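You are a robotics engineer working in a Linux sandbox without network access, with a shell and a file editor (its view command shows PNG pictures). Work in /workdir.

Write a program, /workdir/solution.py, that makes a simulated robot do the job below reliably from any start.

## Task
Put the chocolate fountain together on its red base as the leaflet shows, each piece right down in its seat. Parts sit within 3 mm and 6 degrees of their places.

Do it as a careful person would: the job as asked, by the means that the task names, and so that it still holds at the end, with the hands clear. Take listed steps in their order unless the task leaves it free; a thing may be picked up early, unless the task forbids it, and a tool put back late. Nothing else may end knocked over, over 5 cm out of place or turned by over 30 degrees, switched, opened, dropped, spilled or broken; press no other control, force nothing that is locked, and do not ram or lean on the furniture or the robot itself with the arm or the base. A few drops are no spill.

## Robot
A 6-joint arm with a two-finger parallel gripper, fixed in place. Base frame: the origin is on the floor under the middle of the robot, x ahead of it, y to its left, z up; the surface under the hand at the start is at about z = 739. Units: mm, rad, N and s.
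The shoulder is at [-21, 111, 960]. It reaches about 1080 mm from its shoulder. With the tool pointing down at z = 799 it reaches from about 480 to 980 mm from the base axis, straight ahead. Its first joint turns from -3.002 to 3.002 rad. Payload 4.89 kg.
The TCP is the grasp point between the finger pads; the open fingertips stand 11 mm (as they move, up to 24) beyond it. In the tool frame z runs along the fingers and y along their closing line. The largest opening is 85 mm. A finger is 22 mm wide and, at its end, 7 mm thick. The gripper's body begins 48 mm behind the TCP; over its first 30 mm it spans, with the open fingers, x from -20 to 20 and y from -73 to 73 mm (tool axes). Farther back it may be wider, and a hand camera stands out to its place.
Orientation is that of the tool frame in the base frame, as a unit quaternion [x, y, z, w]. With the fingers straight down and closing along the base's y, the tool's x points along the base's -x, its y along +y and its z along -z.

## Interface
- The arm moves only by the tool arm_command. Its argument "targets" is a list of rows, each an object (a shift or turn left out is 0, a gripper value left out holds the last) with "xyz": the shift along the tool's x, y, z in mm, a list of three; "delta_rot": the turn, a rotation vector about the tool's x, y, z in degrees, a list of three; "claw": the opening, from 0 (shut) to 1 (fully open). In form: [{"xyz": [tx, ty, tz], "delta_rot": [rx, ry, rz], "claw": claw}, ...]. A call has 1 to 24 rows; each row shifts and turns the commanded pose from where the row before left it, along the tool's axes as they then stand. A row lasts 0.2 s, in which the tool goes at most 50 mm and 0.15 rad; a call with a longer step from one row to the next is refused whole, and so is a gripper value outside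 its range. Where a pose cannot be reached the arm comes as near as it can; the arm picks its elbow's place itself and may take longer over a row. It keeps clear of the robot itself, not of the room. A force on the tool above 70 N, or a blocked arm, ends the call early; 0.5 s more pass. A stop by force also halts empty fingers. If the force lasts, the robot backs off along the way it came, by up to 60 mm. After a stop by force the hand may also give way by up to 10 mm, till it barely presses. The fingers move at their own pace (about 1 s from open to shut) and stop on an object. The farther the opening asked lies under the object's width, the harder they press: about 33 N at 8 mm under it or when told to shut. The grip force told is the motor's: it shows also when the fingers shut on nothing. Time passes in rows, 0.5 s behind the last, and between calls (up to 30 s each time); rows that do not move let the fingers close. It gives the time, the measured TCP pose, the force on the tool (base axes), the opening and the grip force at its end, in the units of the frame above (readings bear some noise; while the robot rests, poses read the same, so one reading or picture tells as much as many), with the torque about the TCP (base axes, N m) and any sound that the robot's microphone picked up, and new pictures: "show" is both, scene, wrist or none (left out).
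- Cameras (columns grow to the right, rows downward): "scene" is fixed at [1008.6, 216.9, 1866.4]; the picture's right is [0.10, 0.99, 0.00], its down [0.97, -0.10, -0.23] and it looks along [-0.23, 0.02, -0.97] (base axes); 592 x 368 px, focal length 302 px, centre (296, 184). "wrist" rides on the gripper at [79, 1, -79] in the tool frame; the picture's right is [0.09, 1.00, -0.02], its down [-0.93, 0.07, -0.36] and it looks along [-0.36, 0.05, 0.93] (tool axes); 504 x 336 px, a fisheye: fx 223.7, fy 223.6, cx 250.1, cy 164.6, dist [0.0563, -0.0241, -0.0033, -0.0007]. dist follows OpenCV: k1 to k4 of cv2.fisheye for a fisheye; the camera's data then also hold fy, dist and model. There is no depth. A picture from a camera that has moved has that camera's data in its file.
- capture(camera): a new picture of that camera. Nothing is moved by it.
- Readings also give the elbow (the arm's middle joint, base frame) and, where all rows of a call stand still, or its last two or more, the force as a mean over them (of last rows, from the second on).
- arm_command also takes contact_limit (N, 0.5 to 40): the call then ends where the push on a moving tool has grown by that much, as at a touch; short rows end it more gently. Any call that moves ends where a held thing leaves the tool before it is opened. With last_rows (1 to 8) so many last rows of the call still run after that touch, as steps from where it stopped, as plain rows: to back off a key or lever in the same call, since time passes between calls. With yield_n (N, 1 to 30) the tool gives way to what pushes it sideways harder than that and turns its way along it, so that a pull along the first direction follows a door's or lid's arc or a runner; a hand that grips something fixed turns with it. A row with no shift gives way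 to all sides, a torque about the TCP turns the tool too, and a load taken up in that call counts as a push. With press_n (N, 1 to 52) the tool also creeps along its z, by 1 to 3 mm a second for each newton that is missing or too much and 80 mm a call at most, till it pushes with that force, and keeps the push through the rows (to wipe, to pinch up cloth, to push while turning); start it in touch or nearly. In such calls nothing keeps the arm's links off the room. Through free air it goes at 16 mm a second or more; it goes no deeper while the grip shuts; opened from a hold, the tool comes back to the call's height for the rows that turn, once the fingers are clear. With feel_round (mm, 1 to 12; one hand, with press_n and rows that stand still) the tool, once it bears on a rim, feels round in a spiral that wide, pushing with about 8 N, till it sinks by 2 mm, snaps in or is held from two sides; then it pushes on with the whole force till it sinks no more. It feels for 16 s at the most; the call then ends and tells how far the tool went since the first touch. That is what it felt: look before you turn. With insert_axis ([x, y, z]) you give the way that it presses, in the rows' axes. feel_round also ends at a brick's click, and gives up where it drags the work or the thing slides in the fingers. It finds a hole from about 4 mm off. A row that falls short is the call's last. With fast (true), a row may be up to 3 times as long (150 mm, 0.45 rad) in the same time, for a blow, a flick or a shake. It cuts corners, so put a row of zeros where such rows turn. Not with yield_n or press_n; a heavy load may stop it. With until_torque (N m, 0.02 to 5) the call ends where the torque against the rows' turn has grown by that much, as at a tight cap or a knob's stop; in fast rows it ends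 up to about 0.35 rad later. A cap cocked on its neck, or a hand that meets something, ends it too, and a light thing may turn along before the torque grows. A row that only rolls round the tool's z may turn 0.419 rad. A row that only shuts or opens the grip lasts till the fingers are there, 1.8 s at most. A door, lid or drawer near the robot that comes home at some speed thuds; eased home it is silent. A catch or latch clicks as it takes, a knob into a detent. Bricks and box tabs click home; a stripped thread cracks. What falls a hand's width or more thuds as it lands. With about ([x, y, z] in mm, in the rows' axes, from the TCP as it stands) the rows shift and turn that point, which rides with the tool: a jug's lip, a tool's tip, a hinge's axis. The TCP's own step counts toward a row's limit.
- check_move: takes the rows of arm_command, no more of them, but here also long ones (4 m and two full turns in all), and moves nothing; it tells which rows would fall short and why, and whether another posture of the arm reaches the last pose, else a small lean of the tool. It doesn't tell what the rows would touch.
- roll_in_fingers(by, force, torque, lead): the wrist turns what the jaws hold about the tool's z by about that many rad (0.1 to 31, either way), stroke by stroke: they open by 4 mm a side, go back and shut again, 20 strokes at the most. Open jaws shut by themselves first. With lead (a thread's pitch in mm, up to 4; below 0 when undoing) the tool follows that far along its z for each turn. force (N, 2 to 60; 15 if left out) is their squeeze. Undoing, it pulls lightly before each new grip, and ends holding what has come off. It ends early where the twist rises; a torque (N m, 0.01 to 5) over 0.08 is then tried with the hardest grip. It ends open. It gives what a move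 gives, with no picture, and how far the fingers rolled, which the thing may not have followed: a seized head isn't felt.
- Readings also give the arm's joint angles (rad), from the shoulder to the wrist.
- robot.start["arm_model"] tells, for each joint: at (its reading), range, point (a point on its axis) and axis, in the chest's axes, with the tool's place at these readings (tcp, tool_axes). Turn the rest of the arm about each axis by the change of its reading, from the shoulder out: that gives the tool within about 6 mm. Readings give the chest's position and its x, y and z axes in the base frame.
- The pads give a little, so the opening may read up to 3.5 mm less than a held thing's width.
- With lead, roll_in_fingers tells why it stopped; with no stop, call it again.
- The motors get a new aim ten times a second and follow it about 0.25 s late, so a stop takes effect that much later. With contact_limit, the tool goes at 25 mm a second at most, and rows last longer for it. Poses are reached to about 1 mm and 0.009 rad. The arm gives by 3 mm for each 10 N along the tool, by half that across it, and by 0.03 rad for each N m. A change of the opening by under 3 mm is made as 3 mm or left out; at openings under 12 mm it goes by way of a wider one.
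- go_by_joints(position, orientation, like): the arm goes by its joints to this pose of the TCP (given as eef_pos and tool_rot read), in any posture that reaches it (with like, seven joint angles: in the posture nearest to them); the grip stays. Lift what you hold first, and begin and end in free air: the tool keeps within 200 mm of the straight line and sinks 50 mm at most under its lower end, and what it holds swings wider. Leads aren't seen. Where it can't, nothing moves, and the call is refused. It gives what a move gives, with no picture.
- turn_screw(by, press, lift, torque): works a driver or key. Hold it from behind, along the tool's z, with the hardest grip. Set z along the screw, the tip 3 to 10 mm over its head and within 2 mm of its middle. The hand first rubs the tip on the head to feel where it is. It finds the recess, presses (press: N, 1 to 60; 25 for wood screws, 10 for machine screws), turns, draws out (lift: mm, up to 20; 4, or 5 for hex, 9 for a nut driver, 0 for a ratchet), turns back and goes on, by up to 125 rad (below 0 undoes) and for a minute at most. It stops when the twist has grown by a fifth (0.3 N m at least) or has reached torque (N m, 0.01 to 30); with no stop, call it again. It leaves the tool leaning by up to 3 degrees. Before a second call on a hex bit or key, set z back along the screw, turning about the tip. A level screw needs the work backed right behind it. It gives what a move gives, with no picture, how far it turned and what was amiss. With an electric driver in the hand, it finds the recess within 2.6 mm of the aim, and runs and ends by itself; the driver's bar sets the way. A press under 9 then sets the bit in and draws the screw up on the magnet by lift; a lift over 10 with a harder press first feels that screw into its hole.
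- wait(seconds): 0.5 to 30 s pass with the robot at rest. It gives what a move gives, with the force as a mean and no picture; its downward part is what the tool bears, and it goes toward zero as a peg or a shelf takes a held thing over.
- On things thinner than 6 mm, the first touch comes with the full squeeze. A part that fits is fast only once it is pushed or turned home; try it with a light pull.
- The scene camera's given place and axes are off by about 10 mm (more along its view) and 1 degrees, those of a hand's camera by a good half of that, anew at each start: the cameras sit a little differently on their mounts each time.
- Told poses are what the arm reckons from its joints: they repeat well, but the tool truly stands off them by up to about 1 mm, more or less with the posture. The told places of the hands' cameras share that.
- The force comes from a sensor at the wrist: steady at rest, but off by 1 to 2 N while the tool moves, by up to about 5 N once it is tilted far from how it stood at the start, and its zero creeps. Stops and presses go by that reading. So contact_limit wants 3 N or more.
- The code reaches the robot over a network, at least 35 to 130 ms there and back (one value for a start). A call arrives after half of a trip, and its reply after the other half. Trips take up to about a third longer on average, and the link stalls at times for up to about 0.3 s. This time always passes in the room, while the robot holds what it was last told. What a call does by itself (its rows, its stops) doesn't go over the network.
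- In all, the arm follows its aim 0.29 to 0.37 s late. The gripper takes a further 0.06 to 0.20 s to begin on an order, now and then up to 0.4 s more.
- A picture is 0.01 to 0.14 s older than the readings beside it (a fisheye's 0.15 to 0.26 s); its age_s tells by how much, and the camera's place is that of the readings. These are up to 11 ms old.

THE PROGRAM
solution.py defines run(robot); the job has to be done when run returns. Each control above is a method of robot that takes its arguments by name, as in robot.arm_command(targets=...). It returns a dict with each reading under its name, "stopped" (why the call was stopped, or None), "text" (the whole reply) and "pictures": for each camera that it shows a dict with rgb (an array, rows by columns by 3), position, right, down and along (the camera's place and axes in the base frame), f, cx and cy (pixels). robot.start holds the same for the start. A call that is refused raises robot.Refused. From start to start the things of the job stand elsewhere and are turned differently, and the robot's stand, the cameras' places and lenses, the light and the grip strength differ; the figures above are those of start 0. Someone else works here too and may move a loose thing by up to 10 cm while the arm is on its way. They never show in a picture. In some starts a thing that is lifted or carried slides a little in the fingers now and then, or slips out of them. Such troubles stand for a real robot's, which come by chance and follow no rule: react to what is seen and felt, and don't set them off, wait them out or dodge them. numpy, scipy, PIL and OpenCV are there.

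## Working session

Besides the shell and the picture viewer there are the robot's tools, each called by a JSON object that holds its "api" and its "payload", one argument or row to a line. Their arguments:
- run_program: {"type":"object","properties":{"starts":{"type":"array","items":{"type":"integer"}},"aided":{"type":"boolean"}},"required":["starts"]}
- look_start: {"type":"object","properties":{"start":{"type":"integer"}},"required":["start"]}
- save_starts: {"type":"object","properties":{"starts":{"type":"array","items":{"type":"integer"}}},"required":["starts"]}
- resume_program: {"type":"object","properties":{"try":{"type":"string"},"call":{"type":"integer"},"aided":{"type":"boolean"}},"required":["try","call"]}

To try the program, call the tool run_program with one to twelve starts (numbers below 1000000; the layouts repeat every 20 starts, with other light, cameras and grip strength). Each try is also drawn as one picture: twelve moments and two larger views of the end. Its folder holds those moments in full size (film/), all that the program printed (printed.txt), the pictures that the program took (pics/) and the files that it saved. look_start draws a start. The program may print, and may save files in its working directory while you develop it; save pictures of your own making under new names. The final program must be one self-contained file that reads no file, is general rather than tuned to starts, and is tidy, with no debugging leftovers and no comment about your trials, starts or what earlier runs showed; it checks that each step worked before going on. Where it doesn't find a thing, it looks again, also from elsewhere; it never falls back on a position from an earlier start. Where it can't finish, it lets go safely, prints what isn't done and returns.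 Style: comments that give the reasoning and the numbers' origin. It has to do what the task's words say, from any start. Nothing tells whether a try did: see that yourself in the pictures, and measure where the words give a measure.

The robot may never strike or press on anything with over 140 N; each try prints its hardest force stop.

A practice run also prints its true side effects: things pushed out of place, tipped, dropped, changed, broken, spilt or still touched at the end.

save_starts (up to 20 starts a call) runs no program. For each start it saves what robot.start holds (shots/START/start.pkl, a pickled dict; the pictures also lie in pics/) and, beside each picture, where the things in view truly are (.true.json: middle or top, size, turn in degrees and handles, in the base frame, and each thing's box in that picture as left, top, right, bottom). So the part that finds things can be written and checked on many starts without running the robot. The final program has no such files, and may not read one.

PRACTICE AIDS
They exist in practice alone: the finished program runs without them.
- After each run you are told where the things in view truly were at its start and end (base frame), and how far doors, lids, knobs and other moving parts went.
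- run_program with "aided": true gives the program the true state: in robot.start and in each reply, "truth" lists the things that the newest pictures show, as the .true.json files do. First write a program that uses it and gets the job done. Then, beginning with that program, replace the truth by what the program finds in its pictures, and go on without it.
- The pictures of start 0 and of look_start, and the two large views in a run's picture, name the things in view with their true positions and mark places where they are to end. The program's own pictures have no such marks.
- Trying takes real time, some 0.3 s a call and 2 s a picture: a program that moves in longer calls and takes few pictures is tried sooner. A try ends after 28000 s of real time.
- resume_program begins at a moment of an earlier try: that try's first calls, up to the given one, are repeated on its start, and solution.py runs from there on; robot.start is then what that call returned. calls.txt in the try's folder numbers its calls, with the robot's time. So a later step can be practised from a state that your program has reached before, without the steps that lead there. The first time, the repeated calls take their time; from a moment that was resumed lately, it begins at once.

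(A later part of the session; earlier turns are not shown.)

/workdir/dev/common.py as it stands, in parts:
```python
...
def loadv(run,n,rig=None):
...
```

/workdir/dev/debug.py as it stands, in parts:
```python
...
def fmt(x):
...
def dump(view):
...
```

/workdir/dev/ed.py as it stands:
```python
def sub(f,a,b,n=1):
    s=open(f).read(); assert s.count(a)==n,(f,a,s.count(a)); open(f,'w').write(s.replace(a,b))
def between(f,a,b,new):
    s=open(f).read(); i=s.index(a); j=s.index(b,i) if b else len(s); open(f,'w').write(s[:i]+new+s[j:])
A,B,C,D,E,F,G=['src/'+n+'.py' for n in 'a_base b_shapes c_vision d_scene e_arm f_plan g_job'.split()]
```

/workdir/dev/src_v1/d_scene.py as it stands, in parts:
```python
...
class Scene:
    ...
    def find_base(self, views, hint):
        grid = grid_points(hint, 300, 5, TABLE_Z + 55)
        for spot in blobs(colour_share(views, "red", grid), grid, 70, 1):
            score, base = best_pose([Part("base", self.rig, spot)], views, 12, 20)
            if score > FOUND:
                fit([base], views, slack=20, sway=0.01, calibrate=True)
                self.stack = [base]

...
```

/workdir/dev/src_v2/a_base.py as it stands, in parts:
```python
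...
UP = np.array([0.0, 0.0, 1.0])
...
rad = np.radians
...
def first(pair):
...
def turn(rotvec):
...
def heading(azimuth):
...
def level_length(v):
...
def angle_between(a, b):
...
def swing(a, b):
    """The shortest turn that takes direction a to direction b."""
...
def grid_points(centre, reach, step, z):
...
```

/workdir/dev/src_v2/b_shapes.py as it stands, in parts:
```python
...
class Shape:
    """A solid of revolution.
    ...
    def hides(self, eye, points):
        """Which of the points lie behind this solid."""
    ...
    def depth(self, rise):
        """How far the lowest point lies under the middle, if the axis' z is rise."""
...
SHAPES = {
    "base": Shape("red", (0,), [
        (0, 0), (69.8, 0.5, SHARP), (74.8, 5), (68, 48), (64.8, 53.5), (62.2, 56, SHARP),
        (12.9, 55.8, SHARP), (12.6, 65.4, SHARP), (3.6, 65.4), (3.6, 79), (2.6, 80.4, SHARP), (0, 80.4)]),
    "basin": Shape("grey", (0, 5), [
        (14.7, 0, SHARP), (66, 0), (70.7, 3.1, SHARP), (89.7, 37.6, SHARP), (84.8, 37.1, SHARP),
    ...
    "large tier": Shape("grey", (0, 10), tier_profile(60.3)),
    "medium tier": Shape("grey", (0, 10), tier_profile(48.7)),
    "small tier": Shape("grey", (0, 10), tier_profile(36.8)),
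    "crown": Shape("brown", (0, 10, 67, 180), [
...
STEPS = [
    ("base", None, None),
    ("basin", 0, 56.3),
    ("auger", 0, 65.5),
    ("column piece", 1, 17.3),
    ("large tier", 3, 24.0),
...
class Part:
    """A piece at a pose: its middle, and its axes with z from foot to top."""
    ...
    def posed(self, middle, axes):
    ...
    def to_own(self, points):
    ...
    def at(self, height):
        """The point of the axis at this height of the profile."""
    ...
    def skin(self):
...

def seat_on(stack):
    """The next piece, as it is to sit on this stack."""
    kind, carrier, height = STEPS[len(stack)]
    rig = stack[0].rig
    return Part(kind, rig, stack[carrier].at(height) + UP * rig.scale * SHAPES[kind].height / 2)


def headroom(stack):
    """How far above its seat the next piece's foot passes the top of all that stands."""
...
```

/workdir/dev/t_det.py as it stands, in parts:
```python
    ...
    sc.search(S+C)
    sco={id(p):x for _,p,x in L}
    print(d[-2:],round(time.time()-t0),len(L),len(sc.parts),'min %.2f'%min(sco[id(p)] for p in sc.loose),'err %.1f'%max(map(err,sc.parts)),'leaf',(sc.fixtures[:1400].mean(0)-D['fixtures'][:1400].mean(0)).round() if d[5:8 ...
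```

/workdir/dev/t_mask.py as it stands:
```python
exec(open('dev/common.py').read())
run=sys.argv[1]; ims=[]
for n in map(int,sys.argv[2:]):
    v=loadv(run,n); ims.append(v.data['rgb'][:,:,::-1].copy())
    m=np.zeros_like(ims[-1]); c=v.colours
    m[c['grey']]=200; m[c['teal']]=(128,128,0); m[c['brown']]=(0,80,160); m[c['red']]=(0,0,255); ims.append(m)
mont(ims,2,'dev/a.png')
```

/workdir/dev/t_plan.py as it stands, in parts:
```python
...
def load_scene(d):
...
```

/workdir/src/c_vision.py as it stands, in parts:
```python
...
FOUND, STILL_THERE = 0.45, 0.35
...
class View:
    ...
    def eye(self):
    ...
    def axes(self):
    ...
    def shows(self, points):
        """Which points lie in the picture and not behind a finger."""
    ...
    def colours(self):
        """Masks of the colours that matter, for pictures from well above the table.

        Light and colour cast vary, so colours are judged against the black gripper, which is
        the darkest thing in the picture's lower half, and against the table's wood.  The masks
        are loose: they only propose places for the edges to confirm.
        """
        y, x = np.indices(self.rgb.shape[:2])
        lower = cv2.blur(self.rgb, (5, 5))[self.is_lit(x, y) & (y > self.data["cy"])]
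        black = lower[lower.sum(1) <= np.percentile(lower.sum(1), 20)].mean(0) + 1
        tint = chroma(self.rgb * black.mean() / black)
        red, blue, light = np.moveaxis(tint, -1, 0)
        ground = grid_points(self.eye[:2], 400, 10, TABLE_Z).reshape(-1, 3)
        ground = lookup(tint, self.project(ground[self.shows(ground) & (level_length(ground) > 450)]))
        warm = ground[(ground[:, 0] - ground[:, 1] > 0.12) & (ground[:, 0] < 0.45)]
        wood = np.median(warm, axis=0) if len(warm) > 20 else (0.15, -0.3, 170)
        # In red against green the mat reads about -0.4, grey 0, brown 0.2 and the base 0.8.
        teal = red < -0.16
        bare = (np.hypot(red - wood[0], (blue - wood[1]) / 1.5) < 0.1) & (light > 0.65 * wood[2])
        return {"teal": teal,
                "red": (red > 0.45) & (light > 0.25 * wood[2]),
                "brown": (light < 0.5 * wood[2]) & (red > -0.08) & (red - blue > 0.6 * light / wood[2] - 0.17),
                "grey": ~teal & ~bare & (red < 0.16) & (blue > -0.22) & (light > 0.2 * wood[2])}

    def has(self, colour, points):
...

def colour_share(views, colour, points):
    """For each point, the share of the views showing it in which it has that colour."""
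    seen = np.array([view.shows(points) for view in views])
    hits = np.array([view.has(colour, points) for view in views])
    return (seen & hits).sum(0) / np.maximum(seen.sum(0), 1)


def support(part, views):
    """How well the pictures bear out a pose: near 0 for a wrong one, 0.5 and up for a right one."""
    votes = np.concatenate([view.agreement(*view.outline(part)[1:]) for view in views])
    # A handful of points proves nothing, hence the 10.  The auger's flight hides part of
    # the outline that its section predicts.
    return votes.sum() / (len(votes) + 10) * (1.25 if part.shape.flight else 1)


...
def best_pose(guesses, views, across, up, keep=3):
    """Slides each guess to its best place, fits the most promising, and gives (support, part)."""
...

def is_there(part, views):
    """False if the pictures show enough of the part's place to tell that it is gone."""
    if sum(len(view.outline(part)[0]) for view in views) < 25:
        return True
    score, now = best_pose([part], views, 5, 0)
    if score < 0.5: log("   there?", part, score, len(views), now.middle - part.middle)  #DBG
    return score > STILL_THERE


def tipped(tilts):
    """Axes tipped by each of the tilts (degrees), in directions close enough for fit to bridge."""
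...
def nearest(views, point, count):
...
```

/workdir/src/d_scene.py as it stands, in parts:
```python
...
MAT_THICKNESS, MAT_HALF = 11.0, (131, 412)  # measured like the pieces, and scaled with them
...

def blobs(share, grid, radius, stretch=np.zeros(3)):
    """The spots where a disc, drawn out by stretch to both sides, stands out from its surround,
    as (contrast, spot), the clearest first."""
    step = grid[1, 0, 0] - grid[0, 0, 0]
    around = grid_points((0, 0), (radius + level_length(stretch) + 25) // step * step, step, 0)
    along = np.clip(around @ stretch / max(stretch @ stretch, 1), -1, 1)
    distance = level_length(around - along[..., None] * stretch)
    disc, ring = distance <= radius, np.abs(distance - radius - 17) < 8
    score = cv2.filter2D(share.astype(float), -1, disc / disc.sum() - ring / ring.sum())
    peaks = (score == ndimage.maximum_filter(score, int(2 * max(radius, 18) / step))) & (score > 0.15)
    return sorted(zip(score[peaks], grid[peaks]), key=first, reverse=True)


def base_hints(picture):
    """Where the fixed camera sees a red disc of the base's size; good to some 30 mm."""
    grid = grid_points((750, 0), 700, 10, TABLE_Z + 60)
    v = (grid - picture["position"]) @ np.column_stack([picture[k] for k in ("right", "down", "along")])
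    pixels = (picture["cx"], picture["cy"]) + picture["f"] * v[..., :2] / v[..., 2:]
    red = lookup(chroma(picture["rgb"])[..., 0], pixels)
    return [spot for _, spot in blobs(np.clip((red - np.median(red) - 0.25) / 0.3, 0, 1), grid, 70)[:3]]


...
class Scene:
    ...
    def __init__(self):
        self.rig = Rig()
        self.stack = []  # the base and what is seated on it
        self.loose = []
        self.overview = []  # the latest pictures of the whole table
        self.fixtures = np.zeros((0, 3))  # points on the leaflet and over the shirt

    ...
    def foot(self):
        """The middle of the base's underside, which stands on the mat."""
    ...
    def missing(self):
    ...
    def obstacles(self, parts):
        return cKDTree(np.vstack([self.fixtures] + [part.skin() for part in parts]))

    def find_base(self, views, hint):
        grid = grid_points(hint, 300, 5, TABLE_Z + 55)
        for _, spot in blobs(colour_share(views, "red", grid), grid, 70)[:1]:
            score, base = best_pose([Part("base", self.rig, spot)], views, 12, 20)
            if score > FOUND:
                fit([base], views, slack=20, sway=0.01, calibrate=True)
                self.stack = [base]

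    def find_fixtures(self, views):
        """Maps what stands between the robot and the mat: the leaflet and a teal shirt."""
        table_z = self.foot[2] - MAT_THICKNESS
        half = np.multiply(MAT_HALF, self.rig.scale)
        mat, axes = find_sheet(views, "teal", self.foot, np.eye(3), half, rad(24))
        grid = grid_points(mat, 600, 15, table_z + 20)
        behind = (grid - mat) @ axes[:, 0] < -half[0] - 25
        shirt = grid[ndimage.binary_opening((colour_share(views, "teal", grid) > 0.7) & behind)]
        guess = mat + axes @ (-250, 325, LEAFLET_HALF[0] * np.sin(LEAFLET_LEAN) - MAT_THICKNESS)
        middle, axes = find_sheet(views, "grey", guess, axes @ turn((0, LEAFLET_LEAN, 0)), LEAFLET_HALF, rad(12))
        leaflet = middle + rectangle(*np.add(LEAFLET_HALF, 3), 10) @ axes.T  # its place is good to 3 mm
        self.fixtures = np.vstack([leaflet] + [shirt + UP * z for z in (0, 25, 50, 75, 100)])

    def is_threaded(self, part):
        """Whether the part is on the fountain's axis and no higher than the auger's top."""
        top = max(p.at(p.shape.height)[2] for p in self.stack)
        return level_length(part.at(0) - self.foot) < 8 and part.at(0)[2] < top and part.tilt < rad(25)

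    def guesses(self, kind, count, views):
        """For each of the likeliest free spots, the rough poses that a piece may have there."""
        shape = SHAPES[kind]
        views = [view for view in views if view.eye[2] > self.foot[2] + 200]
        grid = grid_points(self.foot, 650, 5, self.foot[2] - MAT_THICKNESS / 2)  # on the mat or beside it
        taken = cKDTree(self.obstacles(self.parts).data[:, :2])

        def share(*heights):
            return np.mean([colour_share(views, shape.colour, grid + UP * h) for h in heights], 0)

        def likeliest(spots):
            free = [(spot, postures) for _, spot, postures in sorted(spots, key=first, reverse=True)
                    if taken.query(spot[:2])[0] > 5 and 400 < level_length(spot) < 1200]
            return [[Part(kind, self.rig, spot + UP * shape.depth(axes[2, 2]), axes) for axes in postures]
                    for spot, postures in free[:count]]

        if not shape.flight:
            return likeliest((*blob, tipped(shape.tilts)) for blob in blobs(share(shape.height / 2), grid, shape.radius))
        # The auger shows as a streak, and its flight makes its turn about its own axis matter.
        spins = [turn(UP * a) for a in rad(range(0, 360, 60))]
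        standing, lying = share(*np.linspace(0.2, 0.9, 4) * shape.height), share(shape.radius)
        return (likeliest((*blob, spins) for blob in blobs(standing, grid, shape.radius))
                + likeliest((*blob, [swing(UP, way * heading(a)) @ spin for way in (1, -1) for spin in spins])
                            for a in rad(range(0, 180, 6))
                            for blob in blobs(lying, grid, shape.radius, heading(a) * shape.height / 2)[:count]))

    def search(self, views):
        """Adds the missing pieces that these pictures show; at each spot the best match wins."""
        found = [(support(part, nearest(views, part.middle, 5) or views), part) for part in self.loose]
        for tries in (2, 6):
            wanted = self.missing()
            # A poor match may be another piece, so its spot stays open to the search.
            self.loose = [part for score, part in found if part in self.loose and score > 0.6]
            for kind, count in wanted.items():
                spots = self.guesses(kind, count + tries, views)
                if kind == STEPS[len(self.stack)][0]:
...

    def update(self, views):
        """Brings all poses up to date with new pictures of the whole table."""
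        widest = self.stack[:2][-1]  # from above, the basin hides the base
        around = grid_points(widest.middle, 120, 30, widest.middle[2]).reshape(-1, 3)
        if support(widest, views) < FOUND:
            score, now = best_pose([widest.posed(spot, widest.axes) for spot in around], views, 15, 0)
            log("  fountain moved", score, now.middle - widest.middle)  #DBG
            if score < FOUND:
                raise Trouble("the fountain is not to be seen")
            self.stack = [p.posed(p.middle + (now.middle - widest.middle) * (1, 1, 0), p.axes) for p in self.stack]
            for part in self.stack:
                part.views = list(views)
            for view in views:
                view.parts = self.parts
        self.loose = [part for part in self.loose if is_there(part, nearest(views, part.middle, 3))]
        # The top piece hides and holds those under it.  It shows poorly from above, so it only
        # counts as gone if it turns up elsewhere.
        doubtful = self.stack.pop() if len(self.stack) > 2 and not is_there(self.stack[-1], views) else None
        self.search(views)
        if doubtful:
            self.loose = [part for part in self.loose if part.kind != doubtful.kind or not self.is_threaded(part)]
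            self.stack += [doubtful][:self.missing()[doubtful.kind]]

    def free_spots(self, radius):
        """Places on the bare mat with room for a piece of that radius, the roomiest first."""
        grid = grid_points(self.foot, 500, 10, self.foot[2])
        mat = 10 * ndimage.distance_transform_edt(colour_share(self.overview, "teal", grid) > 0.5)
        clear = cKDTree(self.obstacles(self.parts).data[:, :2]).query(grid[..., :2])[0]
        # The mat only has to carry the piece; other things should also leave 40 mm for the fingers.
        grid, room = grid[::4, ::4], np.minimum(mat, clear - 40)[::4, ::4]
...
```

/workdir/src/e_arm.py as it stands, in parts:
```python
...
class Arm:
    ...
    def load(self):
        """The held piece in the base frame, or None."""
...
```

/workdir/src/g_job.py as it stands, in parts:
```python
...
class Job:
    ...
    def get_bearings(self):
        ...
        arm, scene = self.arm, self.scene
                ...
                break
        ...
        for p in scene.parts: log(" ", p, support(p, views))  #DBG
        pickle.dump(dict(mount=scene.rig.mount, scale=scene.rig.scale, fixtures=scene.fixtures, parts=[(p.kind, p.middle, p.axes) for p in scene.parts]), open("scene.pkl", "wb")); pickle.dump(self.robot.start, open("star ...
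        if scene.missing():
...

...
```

View /workdir/dev/a.png

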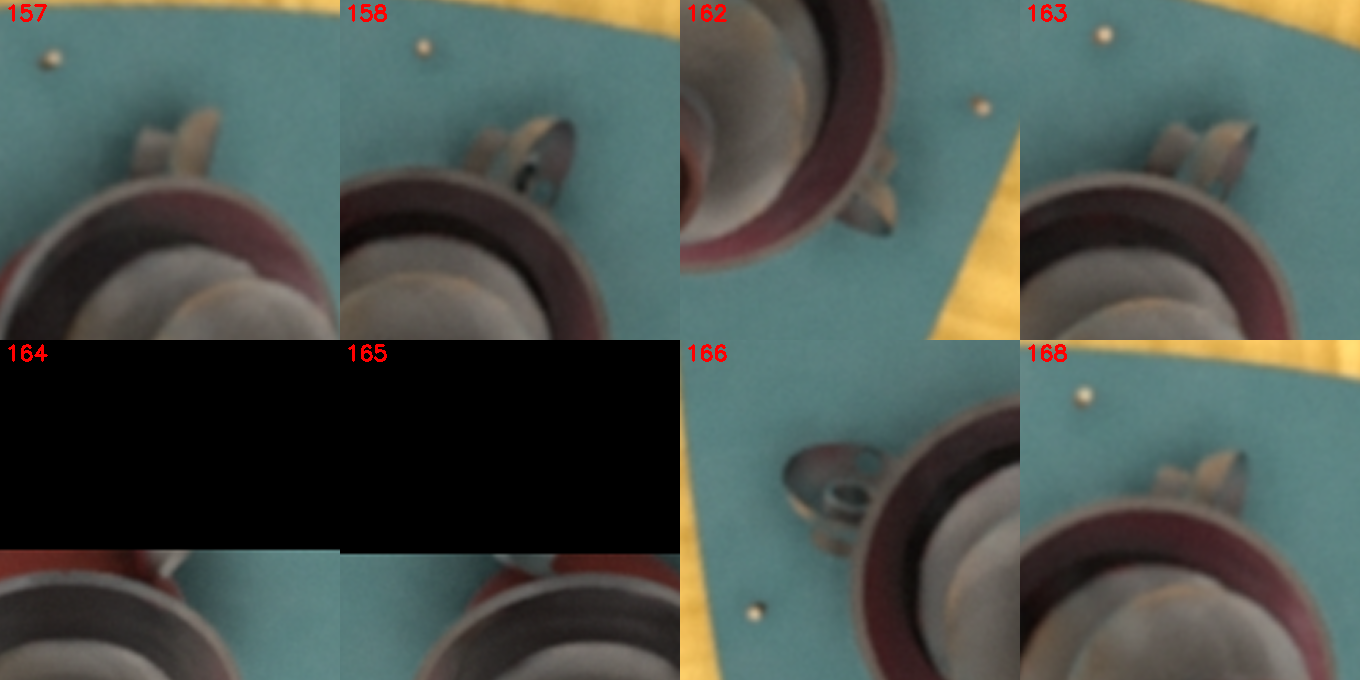

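```bash
cd /workdir && python3 - <<'E'
exec(open('dev/ed.py').read())
sub(B,'"medium tier": Shape("grey", (0, 10), ','"medium tier": Shape("grey", (0, 10, 131), ')
sub(B,'"small tier": Shape("grey", (0, 10), ','"small tier": Shape("grey", (0, 10, 118), ')
sub(B,'''def seat_on(stack):''','''def overlap(a, b):
    """Whether two parts claim the same matter; ones that merely touch share a sixth of it at most."""
    small, large = sorted((a.skin(), b.skin()), key=len)
    return np.mean(cKDTree(large).query(small)[0] < 6) > 0.3


def seat_on(stack):''')
sub(C,'''        return {"teal": teal,
''','''        grey = ~teal & ~bare & (red < 0.16) & (blue > -0.22) & (light > 0.2 * wood[2])
        return {"teal": teal, "grey": grey, "white": grey & (light > 0.75 * wood[2]),
''')
sub(C,''' - 0.17),
                "grey": ~teal & ~bare & (red < 0.16) & (blue > -0.22) & (light > 0.2 * wood[2])}''',' - 0.17)}')
between(C,'def colour_share','def support','''def colour_share(views, colour, points, screens=()):
    """For each point, the share of the views showing it in which it has that colour; screens
    are parts that may hide it."""
    hits, looks = 0, 0
    for view in views:
        seen = view.shows(points)
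        for part in screens:
            near = seen & (level_length(points - part.middle) < 3 * part.shape.radius)
            seen[near] = ~part.shape.hides(part.to_own(view.eye), part.to_own(points[near]))
        hits, looks = hits + (seen & view.has(colour, points)), looks + seen
    return hits / np.maximum(looks, 1)


''')
sub(C,'def is_there(part, views):','def is_there(part, views, least=STILL_THERE):')
sub(C,'    return score > STILL_THERE\n','    return score > least\n')
sub(D,'def blobs(share, grid, radius, stretch=np.zeros(3)):','def blobs(share, grid, radius):')
between(D,'    """The spots where a disc, drawn out','    disc, ring','''    """The spots where a disc stands out from its surround, the clearest first."""
    step = grid[1, 0, 0] - grid[0, 0, 0]
    distance = level_length(grid_points((0, 0), (radius + 25) // step * step, step, 0))
''')
sub(D,'''    return sorted(zip(score[peaks], grid[peaks]), key=first, reverse=True)
''','''    return list(grid[peaks][np.argsort(-score[peaks])])


def streaks(views, grid, length):
    """Yields middle and direction of the thin white rods over a grid, the clearest first."""
    step = np.array([1, 1, 2]) * (grid[1, 0, 0] - grid[0, 0, 0])
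    share = np.dstack([colour_share(views, "white", grid + UP * z) for z in np.arange(0, length, step[2])])
    ridge = share - ndimage.uniform_filter(share, (9, 9, 1))
    cells = np.column_stack(np.unravel_index(np.argsort(-ridge, axis=None)[:1500], ridge.shape))
    ways = np.array([turn(heading(a) * tilt) @ UP for tilt in rad(range(0, 91, 6))
                     for a in np.arange(0, 2 * np.pi, rad(6) / max(np.sin(tilt), 0.01))])
    score = np.mean([ndimage.map_coordinates(ridge, (cells[:, None] + t * ways / step).T, order=1, cval=-1).T
                     for t in np.linspace(-0.47, 0.47, 14) * length], 0)
    while score.max() > 0.2:
        cell, way = np.unravel_index(score.argmax(), score.shape)
        yield grid[0, 0] + cells[cell] * step, ways[way]
        score[np.linalg.norm((cells - cells[cell]) * step, axis=1) < 18] = 0
''')
sub(D,'[spot for _, spot in blobs(np.clip((red - np.median(red) - 0.25) / 0.3, 0, 1), grid, 70)[:3]]','blobs(np.clip((red - np.median(red) - 0.25) / 0.3, 0, 1), grid, 70)[:3]')
sub(D,'for _, spot in blobs(colour_share(views, "red"','for spot in blobs(colour_share(views, "red"')
between(D,'    def is_threaded','    def update','''    def is_threaded(self, part):
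        """Whether the part is on the fountain's axis, between the next seat and the auger's top."""
        off = part.at(0) - seat_on(self.stack).at(0)
        return level_length(off) < 8 and -6 < off[2] < headroom(self.stack) and part.tilt < rad(25)

    def guesses(self, kind, count, views, effort):
        """For each of the likeliest free spots, the rough poses that a piece may have there.

        Effort 0 and 1 look for pieces that rest on the table; 2 for ones that have fallen on
        another piece or into the basin, and lie anyhow.
        """
        shape = SHAPES[kind]
        views = [view for view in views if view.eye[2] > self.foot[2] + 200]
        grid = grid_points(self.foot, 650, 5, self.foot[2] - MAT_THICKNESS / 2)  # on the mat or beside it
        spins = [turn(UP * a) for a in rad(range(0, 360, 60))]  # these matter for the auger's flight
        if shape.flight and effort:
            rods = ((middle, way) for middle, way in streaks(views, grid, shape.height)
                    if self.obstacles([]).query(middle)[0] > 10)
            return [[Part(kind, self.rig, middle, swing(UP, way) @ end @ spin) for end in tipped((0, 180)) for spin in spins]
                    for middle, way in itertools.islice(rods, count)]
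        postures = spins if shape.flight else tipped(shape.tilts if effort < 2 else range(0, 181, 20))
        known = [part for part in self.loose if effort < 2 or part.shape.colour == shape.colour]
        taken = cKDTree(self.obstacles(self.stack[:1] + known).data[:, :2])
        share = np.mean([colour_share(views, shape.colour, grid + UP * z, self.stack[1:2])
                         for z in np.arange(20, shape.height, 40)], 0)
        spots = [spot + UP * 15 * (effort == 2) for spot in blobs(share, grid, shape.radius)
                 if taken.query(spot[:2])[0] > 5 and 400 < level_length(spot) < 1200][:count]
        if effort == 2:
            spots += [basin.at(18) + 55 * heading(a) for basin in self.stack[1:2] for a in rad(range(0, 360, 45))]
        return [[Part(kind, self.rig, spot + UP * shape.depth(axes[2, 2]), axes) for axes in postures] for spot in spots]

    def search(self, views, efforts=2):
        """Adds the missing pieces that these pictures show; at each spot the best match wins."""
        found = [(support(part, nearest(views, part.middle, 5) or views), part) for part in self.loose]
        for effort, (spare, across, up) in enumerate(((2, 14, 7), (6, 14, 7), (3, 25, 22))[:efforts]):
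            wanted = self.missing()
            # A poor match may be another piece, so its spot stays open to the search.
            self.loose = [part for score, part in found if part in self.loose and score > 0.6]
            for kind, count in wanted.items():
                spots = self.guesses(kind, count + spare, views, effort)
                if kind == STEPS[len(self.stack)][0]:
                    seat = seat_on(self.stack)
                    spots.append([seat.posed(seat.middle + UP * z, seat.axes)
                                  for z in np.arange(0, headroom(self.stack), 10)])
                near = [(guesses, nearest(views, guesses[0].middle, 5)) for guesses in spots]
                fits = [best_pose(guesses, views, across, up, keep=3 + effort) for guesses, views in near if views]
                for score, part in fits: log("cand", part, score, effort)  #DBG
                found += [(score, part) for score, part in fits if score > FOUND]
            self.loose = []
            for _, part in sorted(found, key=first, reverse=True):
                if self.missing()[part.kind] and not any(
                        overlap(part, other) for other in (self.loose if self.is_threaded(part) else self.parts)):
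                    part.views = part.views or nearest(views, part.middle, 5)
                    self.loose.append(part)
            for view in views:
                view.parts = self.parts

''')
between(D,'    def free_spots',None,'''    def free_spots(self, radius, obstacles):
        """Places on the bare mat with room for a piece of that radius, the roomiest first."""
        grid = grid_points(self.foot, 500, 10, self.foot[2])
        mat = 10 * ndimage.distance_transform_edt(colour_share(self.overview, "teal", grid) > 0.5)
        clear = cKDTree(obstacles.data[:, :2]).query(grid[..., :2])[0]
        # The mat only has to carry the piece; other things should also leave 40 mm for the fingers.
        grid, room = grid[::4, ::4], np.minimum(mat, clear - 40)[::4, ::4]
        return grid[room > radius + 10][np.argsort(-room[room > radius + 10])]


''')
s=open('dev/t_det.py').read().replace('for _,p,x in L','for _,p,x,e in L').replace('for _,p,sc_ in','for _,p,sc_,e in'); open('dev/t_det.py','w').write(s)
E
cat > dev/t_search.py <<'E'
# t_search.py RUN efforts dropkind n... : search on the stored views, with the scene as stored in the first
import sys; args=sys.argv[1:]; sys.argv=['']
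exec(open('dev/t_plan.py').read())
def scene_at(d,ns):
    sc=load_scene(d); V=[loadv(d,n,sc.rig) for n in ns]; P=list(V[0].parts); sc.stack=[P.pop(0)]
    while P and len(sc.stack)<10 and P[0].kind==STEPS[len(sc.stack)][0] and np.linalg.norm(P[0].middle-seat_on(sc.stack).middle)<5: sc.stack.append(P.pop(0))
    sc.loose=P; sc.overview=V[:5]; return sc,V
if args:
    ns=[n for a in args[3:] for n in (range(int(a.split('-')[0]),int(a.split('-')[-1])+1))]
    sc,V=scene_at(args[0],ns); sc.loose=[p for p in sc.loose if not p.kind.startswith(args[2])]
    for v in V: v.parts=sc.parts
    def log(*a):
        if a[0]=='cand' and a[2]>0.33: print(*map(fmt,a))
    t0=time.time(); sc.search(V,int(args[1])); print(round(time.time()-t0),'s',len(sc.stack),dict(sc.missing()),[fmt(p) for p in sc.loose if p.kind.startswith(args[2])])
    pickle.dump([(p.kind,p.middle,p.axes) for p in sc.loose],open('dev/found.pkl','wb'))
E
(python3 dev/t_search.py runs/017_start35 2 aug 50-54 > dev/o1.txt 2>&1; python3 dev/t_search.py runs/017_start35 2 aug 30-34 >> dev/o1.txt 2>&1 ) & python3 dev/t_search.py runs/017_start39 2 sma 156-160;  python3 dev/t_search.py runs/017_start39 3 sma 156-171; wait; cat dev/o1.txt
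```

```text
cand <small tier foot [643.6 180.2 782.6] tilt 118.9@-111> 0.51 0
cand <small tier foot [ 938.5 -461.8  772.3] tilt 115.4@17> 0.35 0
2 s 8 {} ['<small tier foot [643.6 180.2 782.6] tilt 118.9@-111>']
cand <small tier foot [643.5 180.6 782.9] tilt 119.0@-111> 0.58 0
cand <small tier foot [733.  129.7 939. ] tilt 0.5@-32> 0.39 0
3 s 8 {} ['<small tier foot [643.5 180.6 782.9] tilt 119.0@-111>']
cand <auger foot [1047.7 -475.1  746.5] tilt 5.1@-79> 0.34 0
cand <auger foot [1026.6 -492.9  895. ] tilt 85.8@118> 0.47 1
cand <auger foot [1014.7 -458.3  776.7] tilt 46.5@120> 0.50 1
cand <auger foot [1068.6 -421.4  805.1] tilt 66.0@120> 0.44 1
cand <auger foot [1001.1 -435.6  780.5] tilt 52.4@118> 0.49 1
cand <auger foot [1039.9 -458.7  743.1] tilt 3.5@156> 0.40 1
cand <auger foot [ 974.6 -327.3  837.4] tilt 106.3@-64> 0.51 1
cand <auger foot [1021.7 -480.8  820.4] tilt 72.1@117> 0.48 1
9 s 2 {} ['<auger foot [ 974.6 -327.3  837.4] tilt 106.3@-64>']
cand <auger foot [ 926.  -314.6  894.6] tilt 106.7@-62> 0.41 1
cand <auger foot [1012.8 -477.1  802.3] tilt 75.1@117> 0.52 1
cand <auger foot [ 929.4 -319.7  910.8] tilt 102.1@-62> 0.41 1
cand <auger foot [1012.4 -469.6  751.6] tilt 42.4@119> 0.50 1
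cand <auger foot [ 926.9 -317.5  900. ] tilt 134.2@-59> 0.51 1
cand <auger foot [1016.3 -476.   750.7] tilt 39.2@118> 0.44 1
cand <auger foot [ 962.8 -326.6  850.6] tilt 94.5@-58> 0.49 1
9 s 1 {} ['<auger foot [1012.8 -477.1  802.3] tilt 75.1@117>']
```

```bash
cd /workdir && sed -i "s/m\[c\['grey'\]\]=200;/m[c['grey']]=110; m[c['white']]=255;/" dev/t_mask.py && sed -i 's/mont(ims,2/mont([cv2.resize(i,None,fx=.75,fy=.75,interpolation=cv2.INTER_AREA) for i in ims],4/' dev/t_mask.py && python3 dev/t_mask.py runs/017_start35 50 51 52 53
```

```text
(no output)
```

View /workdir/dev/a.png

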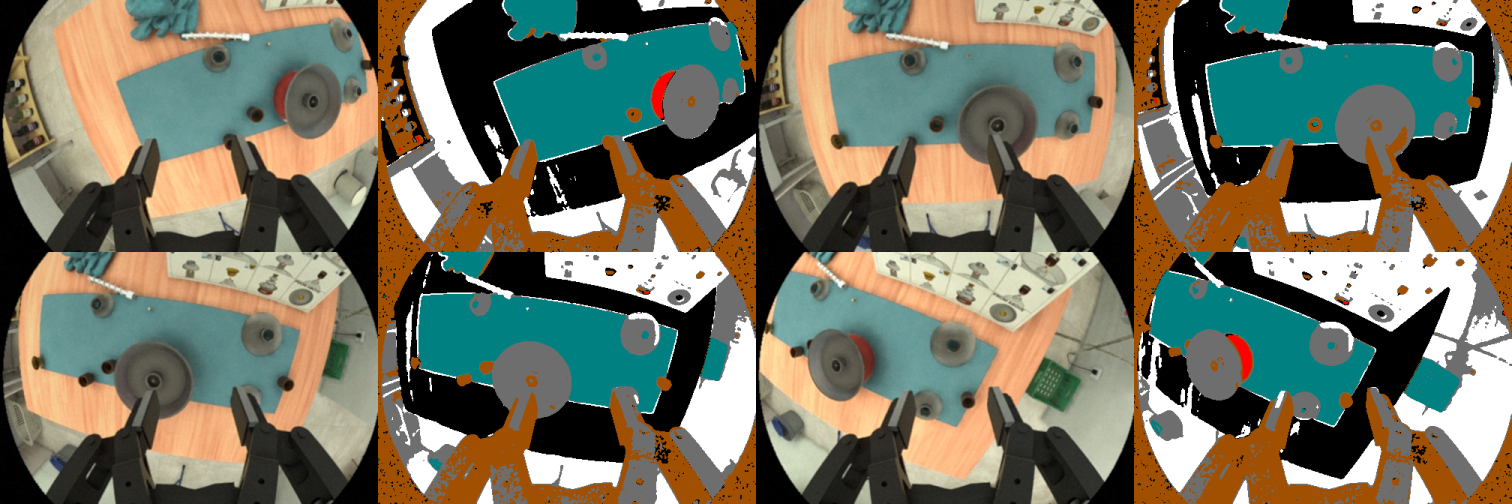

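```bash
cd /workdir && python3 - <<'E'
exec(open('dev/ed.py').read())
between(C,'        grey = ~teal & ~bare','                "red"','''        grey = ~teal & ~bare & (red < 0.16) & (blue > -0.22) & (light > 0.2 * wood[2])
        # The auger is under 25 px wide, and has more blue in it than wood, mat or steel.
        ridge = ndimage.white_tophat(cv2.blur(self.rgb[..., 2], (3, 3)), 25) > 0.15 * wood[2]
        return {"teal": teal, "grey": grey, "white": grey & ridge & (light > 0.7 * wood[2]),
''')
sub(C,'np.maximum(looks, 1)','np.maximum(looks, 2)  # one view alone says nothing of depth')
E
python3 dev/t_search.py runs/017_start35 2 aug 50-54 & python3 dev/t_search.py runs/017_start35 2 aug 30-34 > dev/o1.txt; wait; cat dev/o1.txt
cat > dev/t_streak.py <<'E'
import sys; runs=sys.argv[1:]; sys.argv=['']
exec(open('dev/t_plan.py').read())
for d in runs:
    sc=load_scene(d); a=[p for p in sc.loose if p.kind=='auger'][0]
    g=grid_points(sc.foot,650,5,sc.foot[2]-5)
    print(d[-2:],[(int(np.linalg.norm(m-a.middle)),int(np.degrees(angle_between(w,UP)))) for m,w in itertools.islice(streaks(sc.overview,g,164),4)])
E
(python3 dev/t_streak.py runs/017* > dev/o1.txt 2>&1 & python3 dev/t_streak.py runs/016* runs/014_start1[03] > dev/o2.txt 2>&1; wait); cat dev/o1.txt dev/o2.txt
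```

```text
cand <auger foot [626.8  50.1 758. ] tilt 91.5@-102> 0.71 1
cand <auger foot [626.7  49.3 760. ] tilt 93.3@-102> 0.68 1
cand <auger foot [ 589.8 -121.3  737.5] tilt 74.8@77> 0.49 1
cand <auger foot [629.6  65.7 754.3] tilt 89.3@-102> 0.55 1
cand <auger foot [629.1  47.  772.7] tilt 98.6@-104> 0.65 1
cand <auger foot [345.7 503.7 887.5] tilt 145.6@167> 0.41 1
cand <auger foot [ 585.1 -143.   752.2] tilt 87.0@78> 0.48 1
11 s 2 {} ['<auger foot [626.8  50.1 758. ] tilt 91.5@-102>']
cand <auger foot [627.7  50.8 758. ] tilt 91.7@-103> 0.75 1
cand <auger foot [ 774.8 -477.3  805.8] tilt 57.9@101> 0.47 1
cand <auger foot [627.6  50.3 759.2] tilt 92.3@-103> 0.74 1
cand <auger foot [ 777.3 -484.9  799.7] tilt 54.5@101> 0.46 1
cand <auger foot [627.7  50.7 758. ] tilt 91.7@-103> 0.77 1
cand <auger foot [627.4  49.6 761.5] tilt 93.3@-103> 0.69 1
cand <auger foot [627.5  49.9 758.8] tilt 90.7@-103> 0.72 1
11 s 1 {} ['<auger foot [627.7  50.7 758. ] tilt 91.7@-103>']
35 [(9, 0), (529, 54), (386, 90), (544, 48)]
36 [(682, 41), (630, 41), (661, 54), (645, 54)]
Traceback (most recent call last):
  File "/workdir/dev/t_streak.py", line 4, in <module>
    sc=load_scene(d); a=[p for p in sc.loose if p.kind=='auger'][0]
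                        ~~~~~~~~~~~~~~~~~~~~~~~~~~~~~~~~~~~~~~~~^^^
IndexError: list index out of range
11 [(10, 0), (414, 90), (191, 23), (370, 90)]
12 [(665, 41), (13, 0), (677, 54), (647, 41)]
14 [(515, 42), (9, 0), (562, 48), (547, 53)]
17 [(588, 48), (490, 42), (17, 12), (15, 0)]
24 [(635, 48), (619, 48), (476, 36), (451, 42)]
28 [(470, 18), (463, 84), (486, 29), (415, 90)]
10 [(488, 29), (472, 29), (10, 0), (437, 84)]
13 [(431, 42), (415, 42), (406, 90), (422, 84)]
```

```bash
cd /workdir && python3 - <<'E'
exec(open('dev/ed.py').read())
sub(C,'(1.25 if part.shape.flight','(1.1 if part.shape.flight')
sub(D,'''def streaks(views, grid, length):
    """Yields middle and direction of the thin white rods over a grid, the clearest first."""''','''def streaks(views, grid, free, length):
    """Yields middle and direction of the white rods over the grid's free cells, the clearest first."""''')
sub(D,'ridge = share - ndimage.uniform_filter(share, (9, 9, 1))','ridge = (share - ndimage.uniform_filter(share, (9, 9, 1))) * free[..., None]')
between(D,'            rods = ((middle','            return [[Part(kind, self.rig, middle','''            rods = streaks(views, grid, cKDTree(self.leaflet[:, :2]).query(grid[..., :2])[0] > 30, shape.height)
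''')
sub(D,'        self.fixtures = np.zeros((0, 3))  # points on the leaflet and over the shirt','        self.leaflet = self.shirt = np.zeros((0, 3))  # as clouds of points')
sub(D,'np.vstack([self.fixtures] +','np.vstack([self.leaflet, self.shirt] +')
sub(D,'''        leaflet = middle + rectangle''','''        self.leaflet = middle + rectangle''')
sub(D,'''        self.fixtures = np.vstack([leaflet] + [shirt + UP * z for z in (0, 25, 50, 75, 100)])
''','')
sub(D,''' > 0.7) & behind)]
''',''' > 0.7) & behind)]
        self.shirt = np.vstack([shirt + UP * z for z in (0, 25, 50, 75, 100)])
''')
sub(G,'fixtures=scene.fixtures','fixtures=scene.leaflet')
sub('dev/t_det.py','sc.fixtures','sc.leaflet',2)
sub('dev/t_streak.py','streaks(sc.overview,g,164)','streaks(sc.overview,g,cKDTree(sc.leaflet[:,:2]).query(g[...,:2])[0]>30,164)')
E
(python3 dev/t_streak.py runs/017_start3[5689] runs/017_start4* > dev/o1.txt 2>&1 & python3 dev/t_streak.py runs/016* runs/014_start1[03] > dev/o2.txt 2>&1; wait); cat dev/o1.txt dev/o2.txt; python3 - <<'E'
import json,glob
for f in sorted(glob.glob('/workdir/shots/1??/pics/*wrist.true.json'))[:20]:
    T=json.load(open(f)); T=T if isinstance(T,list) else T['things']
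    print([(t['size'],t['foot_top_z']) for t in T if 'shirt' in t['name']],end=' ')
E
```

```text
35 [(9, 0), (529, 54), (544, 48), (631, 41)]
36 [(682, 41), (661, 54), (645, 54), (468, 42)]
38 [(11, 0), (722, 59), (690, 59), (740, 59)]
39 [(8, 0), (642, 48), (660, 53), (464, 42)]
40 [(9, 0), (630, 48), (603, 48), (666, 48)]
41 [(11, 0), (688, 41), (704, 41), (673, 59)]
42 [(646, 41), (631, 59), (522, 48), (556, 48)]
11 [(10, 0), (362, 24), (545, 59), (13, 6)]
12 [(13, 0), (676, 41), (677, 48), (658, 41)]
14 [(515, 42), (9, 0), (562, 48), (547, 53)]
17 [(588, 48), (17, 12), (15, 0), (594, 84)]
24 [(635, 48), (619, 48), (649, 48), (8, 0)]
28 [(13, 0), (695, 59), (678, 59), (657, 59)]
10 [(10, 0), (457, 48), (263, 42), (441, 41)]
13 [(10, 0), (509, 48), (532, 48), (551, 53)]
[] [] [] Traceback (most recent call last):
  File "<stdin>", line 4, in <module>
KeyError: 'size'
```

```bash
cd /workdir && python3 - <<'E'
exec(open('dev/ed.py').read())
sub('dev/t_streak.py','int(np.linalg.norm(m-a.middle)),','*(((m-sc.foot).round().astype(int).tolist(),) if np.linalg.norm(m-a.middle)>25 else ("OK",)),')
E
python3 dev/t_streak.py runs/017_start36 runs/017_start42 & python3 dev/t_streak.py runs/016_start24 runs/016_start14; wait; python3 dev/t_mask.py runs/017_start42 2 3 4 5
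```

```text
36 [([-275, 590, 55], 41), ([-265, 570, 65], 54), ([-260, 555, 85], 54), ([255, -270, 85], 42)]
42 [([-10, -600, 95], 41), ([-15, -585, 105], 59), ([-470, -390, 85], 48), ([-500, -410, 55], 48)]
24 [([45, -585, 75], 48), ([40, -570, 85], 48), ([45, -600, 65], 48), ('OK', 0)]
14 [([-355, 485, 55], 42), ('OK', 0), ([-125, 590, 95], 48), ([-120, 575, 105], 53)]
```

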